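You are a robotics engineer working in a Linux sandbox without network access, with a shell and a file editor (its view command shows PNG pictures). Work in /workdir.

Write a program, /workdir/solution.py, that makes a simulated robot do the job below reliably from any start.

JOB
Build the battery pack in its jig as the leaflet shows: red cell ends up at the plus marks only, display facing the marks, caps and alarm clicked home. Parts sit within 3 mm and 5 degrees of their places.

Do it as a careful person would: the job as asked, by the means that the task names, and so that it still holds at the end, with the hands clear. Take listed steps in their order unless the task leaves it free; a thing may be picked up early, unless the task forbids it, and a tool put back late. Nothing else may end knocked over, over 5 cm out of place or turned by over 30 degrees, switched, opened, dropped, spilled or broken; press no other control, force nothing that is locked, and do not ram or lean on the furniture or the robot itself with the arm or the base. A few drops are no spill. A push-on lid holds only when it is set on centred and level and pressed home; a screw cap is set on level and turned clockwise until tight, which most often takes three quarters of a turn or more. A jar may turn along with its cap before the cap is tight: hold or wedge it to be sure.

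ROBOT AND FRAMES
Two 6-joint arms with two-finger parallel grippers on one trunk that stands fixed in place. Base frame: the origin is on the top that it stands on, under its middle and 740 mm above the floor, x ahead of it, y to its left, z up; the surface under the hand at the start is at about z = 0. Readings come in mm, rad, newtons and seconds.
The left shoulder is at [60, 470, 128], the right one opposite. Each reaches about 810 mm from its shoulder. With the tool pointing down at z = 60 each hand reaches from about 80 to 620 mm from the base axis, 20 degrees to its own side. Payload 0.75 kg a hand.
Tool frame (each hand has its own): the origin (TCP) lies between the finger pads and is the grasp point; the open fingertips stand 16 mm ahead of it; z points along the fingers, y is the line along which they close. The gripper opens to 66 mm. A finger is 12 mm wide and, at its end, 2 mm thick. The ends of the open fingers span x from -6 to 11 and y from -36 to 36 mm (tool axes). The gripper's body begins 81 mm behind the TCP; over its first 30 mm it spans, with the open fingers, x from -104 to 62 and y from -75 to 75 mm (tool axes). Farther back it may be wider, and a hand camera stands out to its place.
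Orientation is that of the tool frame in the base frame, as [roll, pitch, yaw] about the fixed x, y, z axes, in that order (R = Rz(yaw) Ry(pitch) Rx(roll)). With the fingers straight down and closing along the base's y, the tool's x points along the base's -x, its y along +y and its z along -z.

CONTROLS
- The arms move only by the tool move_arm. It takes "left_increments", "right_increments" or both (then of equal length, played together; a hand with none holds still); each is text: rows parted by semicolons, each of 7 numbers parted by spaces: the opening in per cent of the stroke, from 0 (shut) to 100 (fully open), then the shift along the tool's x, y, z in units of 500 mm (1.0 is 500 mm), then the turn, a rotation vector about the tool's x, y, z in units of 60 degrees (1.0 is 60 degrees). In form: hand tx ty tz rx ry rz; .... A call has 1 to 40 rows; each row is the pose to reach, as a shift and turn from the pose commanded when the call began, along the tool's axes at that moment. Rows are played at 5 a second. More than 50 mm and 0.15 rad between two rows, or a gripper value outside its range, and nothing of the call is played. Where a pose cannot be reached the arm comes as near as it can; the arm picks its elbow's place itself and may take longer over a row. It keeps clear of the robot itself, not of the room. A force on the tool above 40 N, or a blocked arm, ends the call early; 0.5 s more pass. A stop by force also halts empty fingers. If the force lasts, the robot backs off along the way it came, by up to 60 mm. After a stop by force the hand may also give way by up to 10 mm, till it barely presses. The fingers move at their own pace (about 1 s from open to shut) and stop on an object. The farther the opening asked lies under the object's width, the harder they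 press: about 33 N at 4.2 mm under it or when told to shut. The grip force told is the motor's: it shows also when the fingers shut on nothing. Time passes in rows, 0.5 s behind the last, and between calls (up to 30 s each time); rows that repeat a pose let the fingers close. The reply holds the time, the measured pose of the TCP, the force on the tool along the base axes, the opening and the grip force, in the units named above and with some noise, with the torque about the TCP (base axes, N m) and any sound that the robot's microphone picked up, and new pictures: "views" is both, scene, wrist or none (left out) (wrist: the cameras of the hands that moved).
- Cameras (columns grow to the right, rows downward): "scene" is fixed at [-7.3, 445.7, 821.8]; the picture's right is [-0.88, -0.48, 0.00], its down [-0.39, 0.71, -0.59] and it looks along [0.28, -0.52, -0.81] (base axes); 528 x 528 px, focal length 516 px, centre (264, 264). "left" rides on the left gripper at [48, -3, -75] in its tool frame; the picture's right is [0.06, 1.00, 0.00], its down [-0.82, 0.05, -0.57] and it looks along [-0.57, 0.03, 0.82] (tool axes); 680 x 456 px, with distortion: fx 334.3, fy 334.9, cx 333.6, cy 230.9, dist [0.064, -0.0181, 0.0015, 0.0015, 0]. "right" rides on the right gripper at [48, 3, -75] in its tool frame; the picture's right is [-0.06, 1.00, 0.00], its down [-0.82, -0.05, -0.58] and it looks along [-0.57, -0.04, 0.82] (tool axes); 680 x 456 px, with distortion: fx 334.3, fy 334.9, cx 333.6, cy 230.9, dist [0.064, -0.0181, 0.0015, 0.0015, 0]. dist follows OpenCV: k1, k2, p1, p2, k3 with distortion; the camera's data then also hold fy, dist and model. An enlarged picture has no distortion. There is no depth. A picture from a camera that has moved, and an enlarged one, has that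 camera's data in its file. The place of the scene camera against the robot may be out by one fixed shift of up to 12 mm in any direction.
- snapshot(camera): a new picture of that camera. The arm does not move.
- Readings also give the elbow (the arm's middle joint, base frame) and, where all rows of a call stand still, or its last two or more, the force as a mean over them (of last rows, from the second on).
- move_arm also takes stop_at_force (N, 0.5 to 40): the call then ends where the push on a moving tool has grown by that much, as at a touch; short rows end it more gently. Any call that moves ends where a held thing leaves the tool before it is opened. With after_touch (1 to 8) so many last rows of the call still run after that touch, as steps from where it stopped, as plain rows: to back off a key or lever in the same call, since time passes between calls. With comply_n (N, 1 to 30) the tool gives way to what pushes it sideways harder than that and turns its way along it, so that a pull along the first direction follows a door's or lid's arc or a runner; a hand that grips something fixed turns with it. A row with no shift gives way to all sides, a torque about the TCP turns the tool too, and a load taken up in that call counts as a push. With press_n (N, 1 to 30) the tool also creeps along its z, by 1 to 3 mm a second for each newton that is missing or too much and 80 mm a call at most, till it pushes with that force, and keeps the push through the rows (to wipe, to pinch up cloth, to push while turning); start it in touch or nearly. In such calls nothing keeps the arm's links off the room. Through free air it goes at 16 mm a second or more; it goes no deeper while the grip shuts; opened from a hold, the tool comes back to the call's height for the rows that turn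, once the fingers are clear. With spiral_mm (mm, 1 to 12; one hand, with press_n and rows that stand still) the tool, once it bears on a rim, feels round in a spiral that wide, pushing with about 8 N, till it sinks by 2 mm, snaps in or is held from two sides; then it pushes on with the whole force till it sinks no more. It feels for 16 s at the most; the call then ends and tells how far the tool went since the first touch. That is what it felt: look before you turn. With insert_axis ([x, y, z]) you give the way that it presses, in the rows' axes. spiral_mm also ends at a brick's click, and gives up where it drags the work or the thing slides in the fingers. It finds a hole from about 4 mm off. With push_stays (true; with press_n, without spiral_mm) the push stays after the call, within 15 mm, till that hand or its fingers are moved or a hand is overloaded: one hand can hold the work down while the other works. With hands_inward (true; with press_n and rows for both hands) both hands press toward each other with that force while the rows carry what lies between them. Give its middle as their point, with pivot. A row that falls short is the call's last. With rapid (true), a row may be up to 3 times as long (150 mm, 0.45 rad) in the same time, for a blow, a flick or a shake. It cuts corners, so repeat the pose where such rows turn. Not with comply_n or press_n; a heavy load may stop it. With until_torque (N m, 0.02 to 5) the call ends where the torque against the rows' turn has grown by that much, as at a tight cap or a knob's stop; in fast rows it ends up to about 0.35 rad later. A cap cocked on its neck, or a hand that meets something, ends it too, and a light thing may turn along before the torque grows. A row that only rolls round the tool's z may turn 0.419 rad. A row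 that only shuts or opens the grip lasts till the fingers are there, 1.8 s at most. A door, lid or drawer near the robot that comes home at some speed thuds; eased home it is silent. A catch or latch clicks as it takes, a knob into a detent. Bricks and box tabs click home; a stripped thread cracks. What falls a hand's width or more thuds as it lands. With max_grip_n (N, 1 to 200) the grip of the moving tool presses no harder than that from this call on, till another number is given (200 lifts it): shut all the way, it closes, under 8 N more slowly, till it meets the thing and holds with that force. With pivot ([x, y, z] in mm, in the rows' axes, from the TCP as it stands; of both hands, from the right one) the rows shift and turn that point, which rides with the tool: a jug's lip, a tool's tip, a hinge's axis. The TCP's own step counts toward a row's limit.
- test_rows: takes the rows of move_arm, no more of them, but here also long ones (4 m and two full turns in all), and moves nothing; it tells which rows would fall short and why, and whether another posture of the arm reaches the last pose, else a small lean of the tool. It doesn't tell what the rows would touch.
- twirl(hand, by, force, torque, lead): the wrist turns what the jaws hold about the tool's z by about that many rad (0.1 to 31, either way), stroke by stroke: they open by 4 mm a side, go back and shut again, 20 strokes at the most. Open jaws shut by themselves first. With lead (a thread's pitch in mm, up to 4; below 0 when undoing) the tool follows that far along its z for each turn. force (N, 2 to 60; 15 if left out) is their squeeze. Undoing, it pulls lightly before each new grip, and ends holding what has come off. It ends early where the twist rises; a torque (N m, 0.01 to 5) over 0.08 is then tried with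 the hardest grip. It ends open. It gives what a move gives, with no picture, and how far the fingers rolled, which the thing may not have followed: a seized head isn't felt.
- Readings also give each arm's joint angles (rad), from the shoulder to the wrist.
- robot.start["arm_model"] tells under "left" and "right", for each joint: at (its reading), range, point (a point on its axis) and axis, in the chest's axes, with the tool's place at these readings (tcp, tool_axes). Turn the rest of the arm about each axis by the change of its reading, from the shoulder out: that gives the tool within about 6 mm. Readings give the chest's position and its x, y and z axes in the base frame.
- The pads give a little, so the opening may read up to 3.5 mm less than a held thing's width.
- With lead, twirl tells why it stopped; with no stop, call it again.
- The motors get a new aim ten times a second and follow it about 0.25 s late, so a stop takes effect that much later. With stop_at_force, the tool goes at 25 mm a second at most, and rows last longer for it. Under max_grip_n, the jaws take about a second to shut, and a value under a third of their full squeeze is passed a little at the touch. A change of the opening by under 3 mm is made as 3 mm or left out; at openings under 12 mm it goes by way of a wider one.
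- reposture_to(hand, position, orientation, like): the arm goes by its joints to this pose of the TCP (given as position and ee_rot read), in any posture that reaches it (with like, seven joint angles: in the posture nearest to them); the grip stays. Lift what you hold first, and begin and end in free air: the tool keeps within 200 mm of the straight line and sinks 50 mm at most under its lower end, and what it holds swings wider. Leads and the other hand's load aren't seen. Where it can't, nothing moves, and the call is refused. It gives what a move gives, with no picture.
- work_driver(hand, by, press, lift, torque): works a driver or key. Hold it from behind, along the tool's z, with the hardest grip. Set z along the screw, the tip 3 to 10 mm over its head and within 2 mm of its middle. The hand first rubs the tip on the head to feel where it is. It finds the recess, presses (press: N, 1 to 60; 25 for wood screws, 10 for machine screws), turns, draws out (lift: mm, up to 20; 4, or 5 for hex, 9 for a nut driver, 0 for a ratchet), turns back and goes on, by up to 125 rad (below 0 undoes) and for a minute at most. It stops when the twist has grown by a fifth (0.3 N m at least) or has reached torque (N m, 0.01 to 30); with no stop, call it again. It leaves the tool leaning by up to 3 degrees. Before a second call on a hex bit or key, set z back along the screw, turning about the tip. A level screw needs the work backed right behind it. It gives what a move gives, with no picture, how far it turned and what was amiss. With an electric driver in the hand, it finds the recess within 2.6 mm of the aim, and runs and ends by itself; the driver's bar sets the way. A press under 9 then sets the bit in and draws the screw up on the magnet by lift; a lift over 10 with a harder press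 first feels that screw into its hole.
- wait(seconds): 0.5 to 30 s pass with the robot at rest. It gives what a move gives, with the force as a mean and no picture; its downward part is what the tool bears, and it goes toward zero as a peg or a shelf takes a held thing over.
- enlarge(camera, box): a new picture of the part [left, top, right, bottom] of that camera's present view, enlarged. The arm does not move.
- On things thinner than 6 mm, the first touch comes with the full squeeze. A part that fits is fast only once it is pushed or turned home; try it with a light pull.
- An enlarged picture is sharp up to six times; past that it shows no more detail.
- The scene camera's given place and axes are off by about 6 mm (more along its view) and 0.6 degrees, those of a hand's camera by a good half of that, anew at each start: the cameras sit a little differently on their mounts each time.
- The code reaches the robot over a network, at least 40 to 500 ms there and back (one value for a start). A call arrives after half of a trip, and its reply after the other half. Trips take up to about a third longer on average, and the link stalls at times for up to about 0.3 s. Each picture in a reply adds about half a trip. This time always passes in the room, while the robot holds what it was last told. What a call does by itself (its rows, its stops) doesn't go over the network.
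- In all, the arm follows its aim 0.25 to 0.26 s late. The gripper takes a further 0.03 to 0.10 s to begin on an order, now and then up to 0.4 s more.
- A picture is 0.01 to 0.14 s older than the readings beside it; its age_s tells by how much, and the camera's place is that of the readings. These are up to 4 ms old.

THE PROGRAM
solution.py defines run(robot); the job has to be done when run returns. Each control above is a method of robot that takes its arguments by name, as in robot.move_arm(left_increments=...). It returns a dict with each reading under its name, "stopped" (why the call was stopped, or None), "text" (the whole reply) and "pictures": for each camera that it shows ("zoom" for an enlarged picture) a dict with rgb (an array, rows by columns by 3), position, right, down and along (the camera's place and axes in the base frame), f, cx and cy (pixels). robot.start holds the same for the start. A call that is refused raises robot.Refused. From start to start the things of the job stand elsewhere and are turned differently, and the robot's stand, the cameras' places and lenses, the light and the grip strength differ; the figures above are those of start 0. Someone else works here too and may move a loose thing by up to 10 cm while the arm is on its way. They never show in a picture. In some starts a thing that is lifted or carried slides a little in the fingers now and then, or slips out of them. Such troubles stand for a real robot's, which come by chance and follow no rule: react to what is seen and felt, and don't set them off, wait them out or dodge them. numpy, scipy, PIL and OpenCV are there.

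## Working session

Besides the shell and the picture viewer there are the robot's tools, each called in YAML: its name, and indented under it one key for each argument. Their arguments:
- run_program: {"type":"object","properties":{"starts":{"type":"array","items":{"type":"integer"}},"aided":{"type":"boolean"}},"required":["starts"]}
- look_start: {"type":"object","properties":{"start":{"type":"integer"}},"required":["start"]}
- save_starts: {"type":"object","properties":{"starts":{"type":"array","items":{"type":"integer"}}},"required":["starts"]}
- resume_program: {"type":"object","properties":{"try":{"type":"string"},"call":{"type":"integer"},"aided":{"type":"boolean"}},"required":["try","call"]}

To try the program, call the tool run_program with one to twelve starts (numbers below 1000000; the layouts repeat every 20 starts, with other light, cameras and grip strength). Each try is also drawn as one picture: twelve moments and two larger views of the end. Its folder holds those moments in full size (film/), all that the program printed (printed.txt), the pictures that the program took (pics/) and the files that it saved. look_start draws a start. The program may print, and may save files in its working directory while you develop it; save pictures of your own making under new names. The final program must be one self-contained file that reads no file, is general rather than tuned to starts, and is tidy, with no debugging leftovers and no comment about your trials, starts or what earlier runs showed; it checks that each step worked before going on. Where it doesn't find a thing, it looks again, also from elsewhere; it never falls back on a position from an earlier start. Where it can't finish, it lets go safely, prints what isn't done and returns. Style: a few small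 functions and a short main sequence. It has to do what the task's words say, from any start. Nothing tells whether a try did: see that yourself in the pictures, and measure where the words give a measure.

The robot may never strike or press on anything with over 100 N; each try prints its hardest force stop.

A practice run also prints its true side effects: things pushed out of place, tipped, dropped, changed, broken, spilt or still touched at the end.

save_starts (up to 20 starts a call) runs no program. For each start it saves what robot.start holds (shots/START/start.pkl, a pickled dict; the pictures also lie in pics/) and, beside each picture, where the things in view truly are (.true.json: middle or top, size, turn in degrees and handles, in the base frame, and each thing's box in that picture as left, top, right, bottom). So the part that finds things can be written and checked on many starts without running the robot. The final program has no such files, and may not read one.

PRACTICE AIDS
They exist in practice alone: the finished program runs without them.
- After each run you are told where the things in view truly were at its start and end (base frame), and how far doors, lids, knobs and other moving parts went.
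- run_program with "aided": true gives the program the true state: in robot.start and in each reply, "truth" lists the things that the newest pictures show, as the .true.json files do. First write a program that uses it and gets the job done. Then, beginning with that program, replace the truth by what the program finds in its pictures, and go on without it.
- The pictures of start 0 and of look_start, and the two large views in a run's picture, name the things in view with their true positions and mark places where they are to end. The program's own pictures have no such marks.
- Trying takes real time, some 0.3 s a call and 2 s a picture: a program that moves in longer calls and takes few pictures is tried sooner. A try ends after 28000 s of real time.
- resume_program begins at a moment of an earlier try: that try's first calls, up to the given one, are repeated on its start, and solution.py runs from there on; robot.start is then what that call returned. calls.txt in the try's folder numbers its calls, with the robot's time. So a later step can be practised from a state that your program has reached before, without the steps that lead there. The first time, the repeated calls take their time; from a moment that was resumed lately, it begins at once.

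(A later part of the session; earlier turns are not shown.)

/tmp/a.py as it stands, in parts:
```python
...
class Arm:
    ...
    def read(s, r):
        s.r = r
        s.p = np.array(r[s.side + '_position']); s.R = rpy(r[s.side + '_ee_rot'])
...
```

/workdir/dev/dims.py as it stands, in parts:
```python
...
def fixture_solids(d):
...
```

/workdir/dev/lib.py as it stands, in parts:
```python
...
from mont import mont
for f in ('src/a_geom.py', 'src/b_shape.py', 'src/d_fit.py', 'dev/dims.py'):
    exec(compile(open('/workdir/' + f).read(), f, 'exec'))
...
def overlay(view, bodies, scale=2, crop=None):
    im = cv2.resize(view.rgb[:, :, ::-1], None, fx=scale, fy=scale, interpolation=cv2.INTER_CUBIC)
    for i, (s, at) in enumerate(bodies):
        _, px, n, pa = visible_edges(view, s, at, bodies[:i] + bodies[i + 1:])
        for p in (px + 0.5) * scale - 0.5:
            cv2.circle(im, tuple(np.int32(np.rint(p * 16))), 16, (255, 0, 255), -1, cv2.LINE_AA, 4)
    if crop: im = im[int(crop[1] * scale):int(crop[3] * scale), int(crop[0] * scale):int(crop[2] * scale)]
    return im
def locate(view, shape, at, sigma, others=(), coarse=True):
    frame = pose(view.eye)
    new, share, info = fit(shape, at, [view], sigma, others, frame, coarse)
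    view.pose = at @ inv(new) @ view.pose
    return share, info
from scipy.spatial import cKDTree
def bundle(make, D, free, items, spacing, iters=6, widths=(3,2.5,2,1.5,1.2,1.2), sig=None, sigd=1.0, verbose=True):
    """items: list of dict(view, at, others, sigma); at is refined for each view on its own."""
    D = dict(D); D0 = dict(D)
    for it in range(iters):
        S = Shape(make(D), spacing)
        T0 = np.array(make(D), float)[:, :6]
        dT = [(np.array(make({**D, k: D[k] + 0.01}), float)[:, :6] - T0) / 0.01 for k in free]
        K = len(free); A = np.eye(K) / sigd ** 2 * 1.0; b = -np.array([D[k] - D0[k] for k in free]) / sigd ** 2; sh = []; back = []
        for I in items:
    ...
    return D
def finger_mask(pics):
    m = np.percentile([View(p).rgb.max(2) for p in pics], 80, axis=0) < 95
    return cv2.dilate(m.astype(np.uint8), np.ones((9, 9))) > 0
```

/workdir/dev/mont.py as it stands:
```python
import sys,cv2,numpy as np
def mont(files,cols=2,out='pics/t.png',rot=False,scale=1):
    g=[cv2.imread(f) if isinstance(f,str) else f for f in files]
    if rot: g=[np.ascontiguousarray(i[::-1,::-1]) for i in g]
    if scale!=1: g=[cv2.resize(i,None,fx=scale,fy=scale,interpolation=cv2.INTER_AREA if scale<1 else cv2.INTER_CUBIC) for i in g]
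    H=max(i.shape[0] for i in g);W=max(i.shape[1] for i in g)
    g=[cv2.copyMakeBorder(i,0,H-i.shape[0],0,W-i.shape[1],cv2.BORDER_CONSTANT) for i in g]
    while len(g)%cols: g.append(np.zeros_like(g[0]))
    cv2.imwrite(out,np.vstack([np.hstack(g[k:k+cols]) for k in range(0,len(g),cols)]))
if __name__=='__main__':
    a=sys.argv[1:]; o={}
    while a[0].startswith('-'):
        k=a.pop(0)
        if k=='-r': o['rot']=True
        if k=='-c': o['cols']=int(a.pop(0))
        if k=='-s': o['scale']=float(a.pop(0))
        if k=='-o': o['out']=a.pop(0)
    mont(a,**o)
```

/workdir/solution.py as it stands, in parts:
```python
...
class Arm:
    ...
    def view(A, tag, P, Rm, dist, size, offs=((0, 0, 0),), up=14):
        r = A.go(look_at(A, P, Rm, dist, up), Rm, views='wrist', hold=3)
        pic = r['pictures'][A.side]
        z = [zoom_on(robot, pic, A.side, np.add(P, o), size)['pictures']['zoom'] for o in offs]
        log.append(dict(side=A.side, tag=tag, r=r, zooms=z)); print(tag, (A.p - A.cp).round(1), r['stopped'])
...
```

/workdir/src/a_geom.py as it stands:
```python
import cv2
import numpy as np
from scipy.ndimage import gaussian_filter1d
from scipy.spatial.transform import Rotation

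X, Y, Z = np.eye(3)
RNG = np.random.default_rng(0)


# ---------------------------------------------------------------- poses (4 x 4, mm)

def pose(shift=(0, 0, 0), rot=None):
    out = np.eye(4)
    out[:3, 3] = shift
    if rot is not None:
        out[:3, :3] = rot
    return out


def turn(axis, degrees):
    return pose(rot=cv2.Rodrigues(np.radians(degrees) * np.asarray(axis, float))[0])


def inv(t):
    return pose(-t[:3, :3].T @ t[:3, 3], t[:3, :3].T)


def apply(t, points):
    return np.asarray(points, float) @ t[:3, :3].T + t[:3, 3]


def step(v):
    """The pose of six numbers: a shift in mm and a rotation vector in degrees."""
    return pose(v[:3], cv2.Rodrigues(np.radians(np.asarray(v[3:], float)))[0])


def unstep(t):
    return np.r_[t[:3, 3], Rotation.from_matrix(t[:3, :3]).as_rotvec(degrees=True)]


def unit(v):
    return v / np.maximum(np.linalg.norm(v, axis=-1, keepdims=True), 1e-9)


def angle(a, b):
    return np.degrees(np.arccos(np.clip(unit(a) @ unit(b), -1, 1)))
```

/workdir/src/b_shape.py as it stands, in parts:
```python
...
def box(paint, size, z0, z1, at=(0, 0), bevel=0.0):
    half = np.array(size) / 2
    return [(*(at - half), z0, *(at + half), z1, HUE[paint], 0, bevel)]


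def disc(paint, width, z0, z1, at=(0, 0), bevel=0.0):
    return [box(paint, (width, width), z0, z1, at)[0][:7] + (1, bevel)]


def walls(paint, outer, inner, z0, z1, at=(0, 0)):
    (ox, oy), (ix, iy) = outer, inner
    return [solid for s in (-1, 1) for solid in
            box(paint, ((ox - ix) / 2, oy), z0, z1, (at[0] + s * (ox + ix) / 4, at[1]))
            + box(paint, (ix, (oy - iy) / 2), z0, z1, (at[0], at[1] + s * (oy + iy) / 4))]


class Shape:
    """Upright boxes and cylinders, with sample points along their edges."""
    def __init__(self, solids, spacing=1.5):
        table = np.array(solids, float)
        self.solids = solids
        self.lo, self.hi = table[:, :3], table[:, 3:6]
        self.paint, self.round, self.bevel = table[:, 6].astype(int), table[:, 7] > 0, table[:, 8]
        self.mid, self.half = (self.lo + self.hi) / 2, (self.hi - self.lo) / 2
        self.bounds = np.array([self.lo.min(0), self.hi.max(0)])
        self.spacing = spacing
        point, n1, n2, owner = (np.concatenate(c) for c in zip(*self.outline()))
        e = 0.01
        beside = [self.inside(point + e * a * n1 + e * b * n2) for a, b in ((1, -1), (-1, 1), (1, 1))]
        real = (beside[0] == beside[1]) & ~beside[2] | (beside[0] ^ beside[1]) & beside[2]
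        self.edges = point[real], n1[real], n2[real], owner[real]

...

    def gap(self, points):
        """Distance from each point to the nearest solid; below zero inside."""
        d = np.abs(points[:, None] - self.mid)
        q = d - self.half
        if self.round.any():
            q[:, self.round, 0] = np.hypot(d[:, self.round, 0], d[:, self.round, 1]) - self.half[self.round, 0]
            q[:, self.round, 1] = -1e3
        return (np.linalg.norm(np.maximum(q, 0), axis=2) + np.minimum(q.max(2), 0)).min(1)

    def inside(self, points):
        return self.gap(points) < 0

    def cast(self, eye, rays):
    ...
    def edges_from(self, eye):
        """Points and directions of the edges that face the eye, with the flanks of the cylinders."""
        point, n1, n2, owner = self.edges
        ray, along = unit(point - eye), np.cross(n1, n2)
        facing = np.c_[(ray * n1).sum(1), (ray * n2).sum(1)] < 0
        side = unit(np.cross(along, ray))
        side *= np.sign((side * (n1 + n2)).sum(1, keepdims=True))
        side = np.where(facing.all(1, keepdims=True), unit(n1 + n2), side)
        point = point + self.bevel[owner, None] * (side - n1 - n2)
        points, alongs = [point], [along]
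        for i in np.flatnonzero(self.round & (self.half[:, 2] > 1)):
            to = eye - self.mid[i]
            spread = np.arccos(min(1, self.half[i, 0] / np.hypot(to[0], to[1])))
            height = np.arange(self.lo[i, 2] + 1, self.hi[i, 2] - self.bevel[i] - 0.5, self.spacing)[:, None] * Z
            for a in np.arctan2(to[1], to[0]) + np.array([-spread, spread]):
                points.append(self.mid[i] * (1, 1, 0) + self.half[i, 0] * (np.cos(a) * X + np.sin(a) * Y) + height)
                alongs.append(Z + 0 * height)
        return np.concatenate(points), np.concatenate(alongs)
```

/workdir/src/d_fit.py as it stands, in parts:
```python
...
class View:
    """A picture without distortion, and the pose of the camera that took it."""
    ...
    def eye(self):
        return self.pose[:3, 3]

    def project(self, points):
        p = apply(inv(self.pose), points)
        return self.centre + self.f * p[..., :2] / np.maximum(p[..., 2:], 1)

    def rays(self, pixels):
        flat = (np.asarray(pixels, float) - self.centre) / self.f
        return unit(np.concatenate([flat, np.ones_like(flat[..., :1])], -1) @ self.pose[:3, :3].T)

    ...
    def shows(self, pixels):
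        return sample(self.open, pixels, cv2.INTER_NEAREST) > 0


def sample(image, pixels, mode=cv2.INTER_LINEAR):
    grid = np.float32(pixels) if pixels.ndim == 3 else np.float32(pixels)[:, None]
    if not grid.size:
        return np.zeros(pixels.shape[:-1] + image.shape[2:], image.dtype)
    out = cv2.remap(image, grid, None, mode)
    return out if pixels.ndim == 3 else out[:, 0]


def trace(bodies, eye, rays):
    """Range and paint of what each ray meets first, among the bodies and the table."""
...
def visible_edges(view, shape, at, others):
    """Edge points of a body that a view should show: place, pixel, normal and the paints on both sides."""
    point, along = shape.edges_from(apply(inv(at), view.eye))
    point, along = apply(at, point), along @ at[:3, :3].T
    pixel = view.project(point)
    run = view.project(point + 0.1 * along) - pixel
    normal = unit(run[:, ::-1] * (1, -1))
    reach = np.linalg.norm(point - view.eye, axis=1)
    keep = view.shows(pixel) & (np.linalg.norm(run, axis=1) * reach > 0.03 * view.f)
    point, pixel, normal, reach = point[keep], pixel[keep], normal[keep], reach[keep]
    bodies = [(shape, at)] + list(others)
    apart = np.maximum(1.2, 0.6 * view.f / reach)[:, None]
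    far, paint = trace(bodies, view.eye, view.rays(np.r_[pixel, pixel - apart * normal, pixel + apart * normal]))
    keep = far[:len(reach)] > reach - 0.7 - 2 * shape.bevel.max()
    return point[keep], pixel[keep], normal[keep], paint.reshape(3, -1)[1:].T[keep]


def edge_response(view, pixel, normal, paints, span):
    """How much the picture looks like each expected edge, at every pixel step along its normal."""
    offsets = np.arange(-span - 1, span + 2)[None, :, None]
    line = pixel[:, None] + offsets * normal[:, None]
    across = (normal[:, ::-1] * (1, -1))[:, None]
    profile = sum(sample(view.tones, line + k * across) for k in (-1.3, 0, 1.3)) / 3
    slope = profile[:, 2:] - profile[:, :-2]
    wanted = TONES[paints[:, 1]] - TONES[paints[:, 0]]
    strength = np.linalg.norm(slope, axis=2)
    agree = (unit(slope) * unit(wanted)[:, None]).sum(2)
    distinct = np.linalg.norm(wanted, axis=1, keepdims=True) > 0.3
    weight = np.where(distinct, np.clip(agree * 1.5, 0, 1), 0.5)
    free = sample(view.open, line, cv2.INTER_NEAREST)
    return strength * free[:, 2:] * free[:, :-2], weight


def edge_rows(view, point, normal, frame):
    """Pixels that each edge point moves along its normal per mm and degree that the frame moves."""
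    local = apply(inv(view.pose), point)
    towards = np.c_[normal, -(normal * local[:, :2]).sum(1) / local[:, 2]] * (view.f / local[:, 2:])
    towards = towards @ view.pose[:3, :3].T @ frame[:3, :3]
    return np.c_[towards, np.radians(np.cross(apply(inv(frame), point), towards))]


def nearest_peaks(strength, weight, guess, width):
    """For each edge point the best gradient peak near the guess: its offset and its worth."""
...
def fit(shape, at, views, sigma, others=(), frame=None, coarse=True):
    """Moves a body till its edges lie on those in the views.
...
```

View /workdir/pics/t.png

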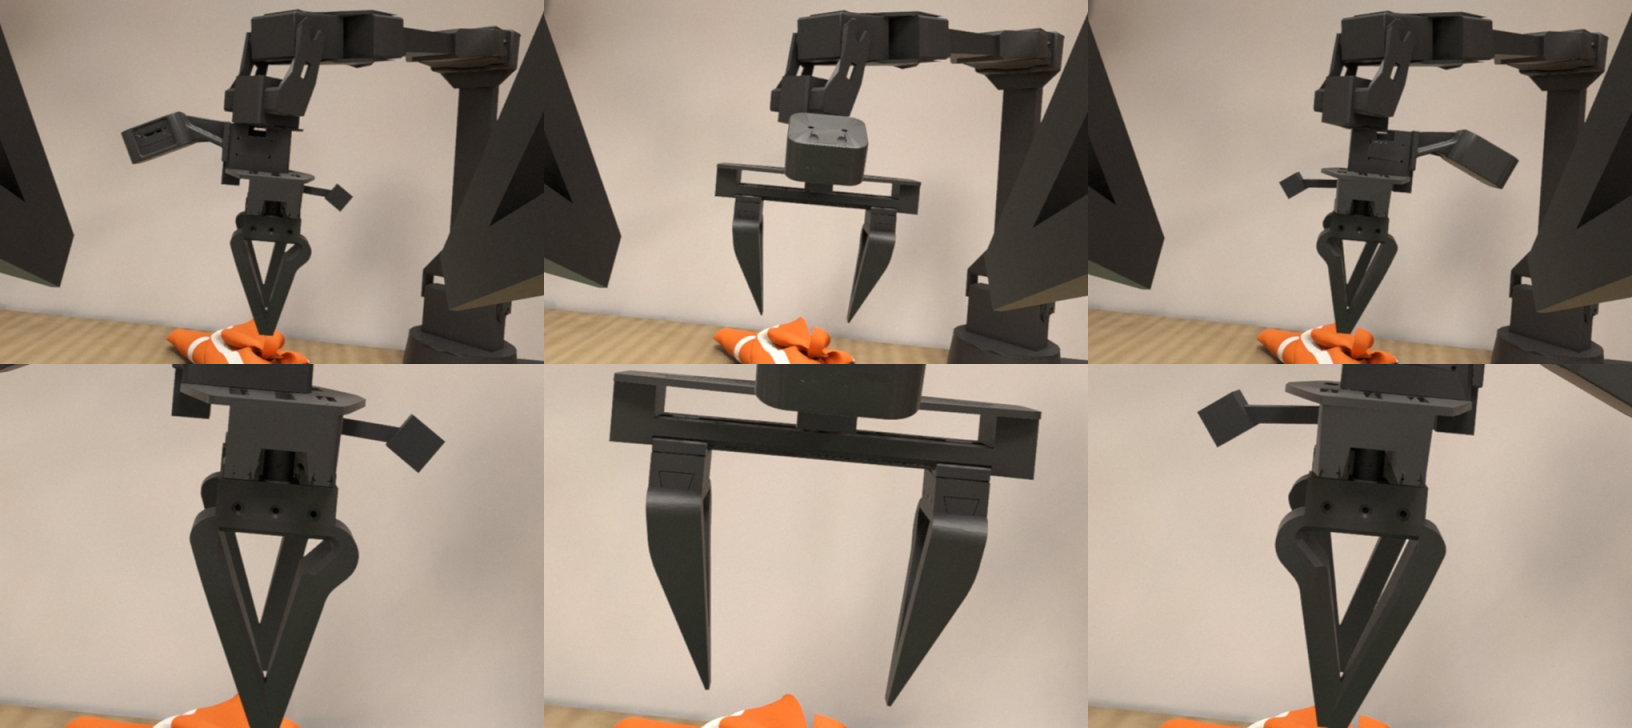

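View /workdir/pics/u.png

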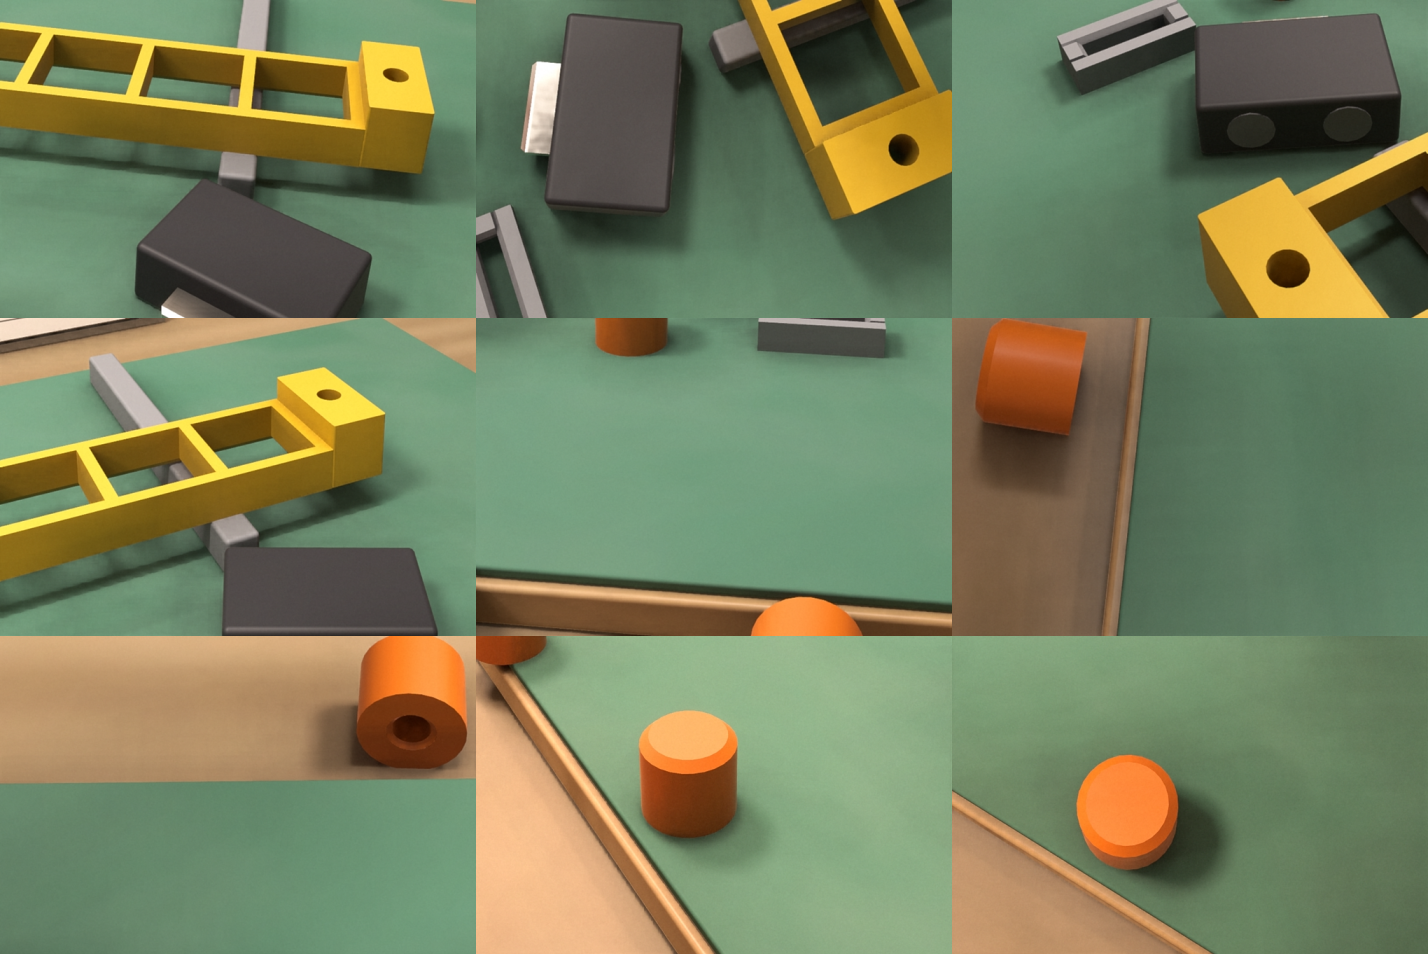

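```bash
cd /workdir; python3 - <<'EOF'
import re
s=open('src/b_shape.py').read()
s=s.replace('''        beside = [self.inside(point + e * a * n1 + e * b * n2) for a, b in ((1, -1), (-1, 1), (1, 1))]
        real = (beside[0] == beside[1]) & ~beside[2] | (beside[0] ^ beside[1]) & beside[2]
''','''        a, b, across = (self.gaps(point + e * i * n1 + e * j * n2) < 0 for i, j in ((1, -1), (-1, 1), (1, 1)))
        ridge = ~(a | b | across).any(1)
        seam = (a.any(1) ^ b.any(1)) & ~((a | b) & (self.paint == self.paint[owner, None])).any(1)
        real = ridge | seam
''')
s=s.replace('''    def gap(self, points):
        """Distance from each point to the nearest solid; below zero inside."""''','''    def gaps(self, points):
        """Distance from each point to each solid; below zero inside."""''')
s=s.replace('''        return (np.linalg.norm(np.maximum(q, 0), axis=2) + np.minimum(q.max(2), 0)).min(1)

    def inside(self, points):
        return self.gap(points) < 0
''','''        return np.linalg.norm(np.maximum(q, 0), axis=2) + np.minimum(q.max(2), 0)
''')
s=s.replace('''        """Points and directions of the edges that face the eye, with the flanks of the cylinders."""''','''        """Edge points as sharp corners and as they look rounded, and their directions, with the cylinders' flanks."""''')
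s=s.replace('''        point = point + self.bevel[owner, None] * (side - n1 - n2)
        points, alongs = [point], [along]
''','''        points, alongs = [point], [along]
''')
s=s.replace('''        return np.concatenate(points), np.concatenate(alongs)
''','''        rounded = point + self.bevel[owner, None] * (side - n1 - n2)
        return np.concatenate(points), np.concatenate([rounded] + points[1:]), np.concatenate(alongs)
''')
open('src/b_shape.py','w').write(s)
s=open('src/d_fit.py').read()
a=s.index('    point, along = shape.edges_from'); b=s.index('def edge_response')
s=s[:a]+'''    corner, point, along = shape.edges_from(apply(inv(at), view.eye))
    corner, point, along = apply(at, corner), apply(at, point), along @ at[:3, :3].T
    pixel = view.project(corner)
    run = view.project(corner + 0.1 * along) - pixel
    reach = np.linalg.norm(corner - view.eye, axis=1)
    keep = np.flatnonzero(view.shows(pixel) & (np.linalg.norm(run, axis=1) * reach > 0.03 * view.f))
    bodies = [(shape, at)] + list(others)
    keep = keep[trace(bodies, view.eye, unit(corner[keep] - view.eye))[0] > reach[keep] - 0.5]
    point, pixel, normal, scale = point[keep], pixel[keep], unit(run[keep, ::-1] * (1, -1)), view.f / reach[keep]
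    beside = np.concatenate([pixel + k * normal for k in (-3, -1, 1, 3)])
    paint = trace(bodies, view.eye, view.rays(beside))[1].reshape(4, -1).T
    keep = (paint[:, 0] == paint[:, 1]) & (paint[:, 2] == paint[:, 3]) & ((paint[:, 1] != paint[:, 2]) | (scale > 2.5))
    return point[keep], view.project(point[keep]), normal[keep], paint[keep, 1:3]


'''+s[b:]
open('src/d_fit.py','w').write(s)
s=open('dev/lib.py').read()
a=s.index('def bundle'); b=s.index('def finger_mask')
s=s[:a]+'''def bundle(make, D, free, items, spacing, widths=(4,4,3,3,2.5,2,1.5,1.2), sigd=1.0, span=14):
    D = dict(D); D0 = dict(D)
    for it, width in enumerate(widths):
        S = Shape(make(D), spacing)
        T0 = np.array(make(D), float)[:, :6]
        dT = [(np.array(make({**D, k: D[k] + 0.01}), float)[:, :6] - T0) / 0.01 for k in free]
        K = len(free); A = np.eye(K) / sigd ** 2 * 10.0; b = -np.array([D[k] - D0[k] for k in free]) / sigd ** 2 * 10; sh = []; back = []
        for I in items:
            at = I['at']; R_, J_, W_, E_ = [], [], [], []
            for v in I['views']:
                pt, px, n, pa = visible_edges(v, S, at, I.get('others', ()))
                if len(pt) < 10: continue
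                loc = apply(inv(at), pt)
                corner, rounded, _ = S.edges_from(apply(inv(at), v.eye))
                idx = cKDTree(rounded).query(loc)[1]; loc = corner[idx]
                own = np.where(idx < len(S.edges[3]), S.edges[3][np.minimum(idx, len(S.edges[3]) - 1)], np.abs(S.gaps(loc) + 1e3 * ~S.round).argmin(1))
                c = np.clip((loc - S.lo[own]) / (S.hi[own] - S.lo[own]), 0, 1)
                rows = edge_rows(v, pt, n, at)
                J_.append(np.stack([((d[own, :3] * (1 - c) + d[own, 3:] * c) * rows[:, :3]).sum(1) for d in dT], 1)); R_.append(rows)
                st, w = edge_response(v, px, n, pa, span)
                where, worth = nearest_peaks(st, w, np.zeros(len(px)), width); W_.append(worth); E_.append(where)
            if not R_: continue
            rows, Jd, worth, where = map(np.concatenate, (R_, J_, W_, E_)); sh.append(worth.mean())
            Hc = (rows.T * worth) @ rows + np.diag(1 / np.square(I.get('sigma', [2, 2, 2, 1, 1, 1]), dtype=float)); Hx = (Jd.T * worth) @ rows; g = (rows.T * worth) @ where
            A += (Jd.T * worth) @ Jd - Hx @ np.linalg.solve(Hc, Hx.T)
            b += (Jd.T * worth) @ where - Hx @ np.linalg.solve(Hc, g); back.append((I, Hc, Hx, g))
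        d = np.linalg.solve(A, b)
        for k, x in zip(free, d): D[k] = round(float(D[k] + x), 3)
        for I, Hc, Hx, g in back: I['at'] = I['at'] @ step(np.linalg.solve(Hc, g - Hx.T @ d))
    print('share', np.array(sh), 'last change %.2f' % np.abs(d).max())
    print(', '.join('%s=%.2f' % (k, v) for k, v in D.items()))
    return D
def zviews(l):
    vs = [View(z) for z in l['zooms']]; full = View(l['r']['pictures'][l['side']])
    m = cv2.dilate(MASKS[l['side']].astype(np.uint8), np.ones((3, 3)))
    for v in vs:
        v.pose = full.pose.copy()
        g = np.dstack(np.meshgrid(np.arange(v.rgb.shape[1]), np.arange(v.rgb.shape[0])))
        v.open[sample(m, (g - v.centre) / v.f * full.f + full.centre, cv2.INTER_NEAREST) > 0] = 0
    full.open[m > 0] = 0
    return full, vs
MASKS = pickle.load(open('/workdir/dev/masks.pkl', 'rb'))
'''+s[b:]
open('dev/lib.py','w').write(s)
EOF
cat >> dev/dims.py <<'EOF'
D.update(bx0=-82.5, bx1=172, by=272, jx=40.8, jy=193, jix=29, jiy=181, jz=19.5, cw=27.6, cl=180, cz=36, tl=13.4, tz=66, pitch=25, pk=22.6, floor=12, pin=83.6, pind=4.6, pinz=94, mz=29, ml=11, mw=3,
         ho=29, hi=23, hz=23, rx0=59, rx1=163, rd=50, rz=17.5)
from types import SimpleNamespace as NS
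DS = dict(w=27.6, l=180.6, h=10, eh=16, el=13.4, pitch=25, o=22.4, hy=83.6, hd=5.6)
def spacer_solids(d):
    d = NS(**d)
    s = walls('yellow', (d.w, d.l - 2 * d.el), (d.o, 5 * d.pitch + d.o), 0, d.h)
    for k in range(-2, 3): s += box('yellow', (d.o, d.pitch - d.o), 0, d.h, (0, k * d.pitch))
    for k in (-1, 1):
        s += box('yellow', (d.w, d.el), 0, d.eh, (0, k * (d.l - d.el) / 2)) + disc('dark', d.hd, -0.02, d.eh + 0.02, (0, k * d.hy))
    return s
DP = dict(w=27.6, l=180.6, h=3, hy=83.6, hd=5.6, xy=39, xw=14, xl=22, xh=10, pw=8.2, pl=16, ph=18, wy=-33, ww=9.5, wl=25, wh=9, iw=4.5, il=20, sx=10.2, sl=42, sw=4, sp=50)
def pcb_solids(d):
    d = NS(**d)
    s = box('pcb', (d.w, d.l), 0, d.h)
    for k in (-1, 1): s += disc('dark', d.hd, -0.02, d.h + 0.02, (0, k * d.hy))
    s += box('amber', (d.xw, d.xl), d.h, d.xh, (0, d.xy)) + box('amber', (d.pw, d.pl), d.xh, d.ph, (0, d.xy))
    s += walls('white', (d.ww, d.wl), (d.iw, d.il), d.h, d.wh, (0, d.wy))
    for k in range(-2, 3): s += box('silver', (d.sw, d.sl), d.h, d.h + 0.2, (-d.sx if k % 2 else d.sx, k * d.sp / 2))
    return s
DA = dict(w=12.5, l=38, z0=6.5, z1=30, pw=4, pl=20, dl=30, d0=11.5, d1=25.5, dd=9, dy=9, dt=0.5)
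def alarm_solids(d):
    d = NS(**d)
    s = box('black', (d.w, d.l), d.z0, d.z1, bevel=1.0) + box('silver', (d.pw, d.pl), 0, d.z0)
    s += box('red', (d.dt, d.dl), d.d0, d.d1, (-d.w / 2 - d.dt / 2, 0))
    for k in (-1, 1): s += disc('grey', d.dd, d.z1, d.z1 + 0.3, (0, k * d.dy))
    return s
DB = dict(w=13, l=21, h=9, tw=12.4, tl=20.4, th=17, iw=9, il=17)
def blue_solids(d):
    d = NS(**d)
    return box('blue', (d.w, d.l), 0, d.h) + box('blue', (d.tw, d.tl), d.h, d.th, bevel=0.8) + box('dark', (d.iw, d.il), -0.02, 1)
DC = dict(d=16, h=13, td=13, th=14.5, hd=6)
def cap_solids(d):
    d = NS(**d)
    return disc('orange', d.d, 0, d.h) + disc('orange', d.td, d.h, d.th) + disc('dark', d.hd, -0.02, 1)
DL = dict(d=21, r=61, rd=21.2, h=70, td=8, bd=17)
def cell_solids(d):
    d = NS(**d)
    return disc('teal', d.d, 0, d.r, bevel=0.0) + disc('red', d.rd, d.r, d.h, bevel=0.8) + disc('silver', d.td, d.h, d.h + 0.3) + disc('silver', d.bd, -0.1, 0)
EOF
cat > dev/measure.py <<'EOF'
exec(open('/workdir/dev/lib.py').read())
a=pickle.load(open('runs/005_start0/log.pkl','rb')); b=pickle.load(open('runs/005_start2/log.pkl','rb'))
F=Shape(fixture_solids(D),2.5); fat=pose((282,-25,0)); cell=Shape(cell_solids(DL))
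cells=[(cell,pose((x,y,9.2)) if up else pose((x,y,79.2))@turn(X,180)) for x,y,up in ((265,207,1),(265,117,0),(397,176,1),(265,162,0),(379,113,1),(325,207,0))]
def items_for(log,tag,S,at,others,sig=[3,3,3,2,2,2]):
    out=[]
    for l in log:
        if l['tag']!=tag: continue
        full,vs=zviews(l)
        s=locate(full,F,fat,[8,8,8,4,4,4])[0]; s=locate(full,F,fat,[4,4,4,1.5,1.5,1.5])[0]
        for v in vs: v.pose=full.pose
        t,sh,_=fit(S,at,[full],sig,others); t,sh,_=fit(S,t,vs,[1,1,1,1,1,1],others)
        print(tag,'%.2f %.2f'%(s,sh),unstep(inv(at)@t))
        out.append(dict(views=vs,at=t,others=others,sigma=[3,3,3,2,2,2],full=full))
    return out
def show(items,S,out='pics/t.png',n=6,cols=3,scale=0.8):
    mont([overlay(v,[(S,I['at'])],1) for I in items for v in I['views']][:n],rot=True,out=out,cols=cols,scale=scale)
which=sys.argv[1:]
if 'case' in which:
    it=items_for(a,'case',F,fat,cells)+items_for(a,'cell',F,fat,cells)
    D2=bundle(fixture_solids,D,[k for k in D if k not in ('bz','pitch','ax','ay','aox','aoy','aix','aiy','az')],it,1.5,widths=(6,6,5,5,4,4,3,3,2,2,1.5,1.5))
    show(it[:3],Shape(fixture_solids(D2)),n=9)
if 'parts' in which:
    ims=[]
    for tag,mk,d,at,fixed in (('spacer',spacer_solids,DS,pose((165,83,0))@turn(Z,-10),['pitch']),('pcb',pcb_solids,DP,pose((423,-137,17.7)),['hy']),('alarm',alarm_solids,DA,pose((285,-215,10)),['l','z1']),
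        ('blue',blue_solids,DB,pose((258,-297,15.7))@turn(Z,69)@turn(Y,90)@pose((0,0,-8.5)),['l']),('cap',cap_solids,DC,pose((210,-204,9.2)),['d'])):
        it=items_for(a,tag,Shape(mk(d),1),at,[(F,fat)])
        if tag=='alarm': it+=items_for(b,'alarm2',Shape(mk(d),1),pose((314,-191,15.7))@turn(Z,-26)@turn(Y,-90)@turn(X,0)@pose((0,0,-15)),[(F,fat)])[:0]
        d2=bundle(mk,d,[k for k in d if k not in fixed],it,0.8,widths=(8,8,6,6,5,5,4,4,3,3,2,2,1.5),span=20)
        S=Shape(mk(d2),1); ims+=[overlay(v,[(S,I['at'])],1) for I in it for v in I['views']][:3 if tag in('pcb','spacer') else 2]
    mont(ims,cols=3,rot=True,scale=0.8,out='pics/u.png')
EOF
python3 dev/measure.py case parts
```

```text
case 0.52 0.22 [-1.65 -0.18  3.34 -0.57 -1.12  0.01]
case 0.58 0.39 [ 4.99  2.35 -4.56  1.12  0.18  0.26]
case 0.60 0.43 [-0.06  0.05  0.17  0.03  0.08  0.04]
case 0.57 0.44 [-0.3  -1.24  1.25 -0.47 -0.25 -0.05]
case 0.66 0.50 [-0.02 -0.06 -0.17  0.21 -0.02 -0.14]
cell 0.56 0.58 [ 0.2   0.21 -1.27  0.26  0.    0.12]
cell 0.61 0.63 [-0.3  -0.31 -1.13 -0.1   0.26 -0.04]
share [0.32 0.38 0.44 0.42 0.35 0.56 0.6 ] last change 0.32
bx0=-82.89, bx1=173.96, by=271.78, bz=9.20, jx=41.26, jy=191.61, jix=30.28, jiy=182.27, jz=19.59, cw=25.01, cl=180.35, cz=36.21, tl=13.69, tz=66.74, pitch=25.00, pk=23.93, floor=12.00, pin=83.97, pind=4.54, pinz=93.98, mz=27.59, ml=10.46, mw=3.31, ho=28.74, hi=22.59, hz=22.76, hx0=-16.99, hx1=42.93, hy=186.21, hp=44.95, rx0=59.44, rx1=163.00, ry=-113.04, rd=51.13, rw=8.13, rz=17.32, ax=3.00, ay=-190.00, aox=12.00, aoy=30.00, aix=6.50, aiy=24.00, az=16.00
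spacer 0.58 0.44 [ 0.38  0.37 -0.68 -0.19 -1.52 -0.07]
spacer 0.59 0.49 [ 0.68  0.82 -0.02  0.06 -0.7  -0.21]
spacer 0.63 0.62 [ 0.36  0.1  -0.84  0.14  0.88 -0.06]
share [0.67 0.41 0.72] last change 0.16
w=28.12, l=180.34, h=8.50, eh=14.68, el=13.95, pitch=25.00, o=21.91, hy=83.14, hd=4.70
pcb 0.54 0.54 [-0.12 -1.74  4.54 -1.64 -0.3  -0.04]
pcb 0.57 0.70 [-0.52 -0.04  0.46  0.16 -1.64  0.12]
pcb 0.59 0.72 [-0.29  0.26  1.8   0.92 -2.28  0.17]
share [0.64 0.81 0.86] last change 0.21
w=27.86, l=181.04, h=2.95, hy=83.60, hd=5.78, xy=40.05, xw=13.77, xl=21.89, xh=9.79, pw=7.96, pl=15.55, ph=16.84, wy=-32.02, ww=9.40, wl=24.44, wh=9.94, iw=4.04, il=19.08, sx=10.49, sl=42.25, sw=4.23, sp=50.04
alarm 0.56 0.66 [-0.87 -0.25 -0.81  0.29  2.69 -0.02]
alarm 0.57 0.72 [-0.32  0.75 -1.31 -0.58  0.67 -0.11]
alarm 0.59 0.78 [-0.65  0.45 -1.   -0.   -0.23 -0.04]
alarm2 0.58 0.44 [-0.75  0.77 -6.35 -0.1  -0.94  0.18]
alarm2 0.62 0.41 [ 0.28 -0.65 -5.92  0.39 -0.39 -1.37]
alarm2 0.44 0.43 [ 0.    0.02 -3.52 -0.24 -4.83 -0.4 ]
alarm2 0.57 0.57 [ 0.33  0.3  -5.99  0.91 -3.2  -0.54]
share [0.82 0.68 0.7 ] last change 0.02
w=12.83, l=38.00, z0=5.95, z1=30.00, pw=4.00, pl=20.00, dl=30.35, d0=12.27, d1=25.97, dd=9.07, dy=9.10, dt=0.58
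blue 0.52 0.57 [-0.44  0.17  0.91  1.05 -0.02 -0.5 ]
blue 0.49 0.40 [-0.44  0.61  0.27  0.9  -0.8  -0.24]
blue 0.62 0.61 [-2.16  1.05  0.15  0.8  -0.46 -2.56]
share [0.54 0.62 0.73] last change 0.07
w=13.44, l=21.00, h=8.85, tw=13.38, tl=20.85, th=16.81, iw=10.55, il=17.98
cap 0.56 0.91 [ 1.77  1.87 -2.19  0.86 -0.32 -0.  ]
cap 0.57 0.90 [ 0.14 -0.2   0.19 -0.   -0.31  0.  ]
share [0.71 0.68] last change 0.00
d=16.00, h=12.93, td=12.98, th=14.47, hd=6.00
```

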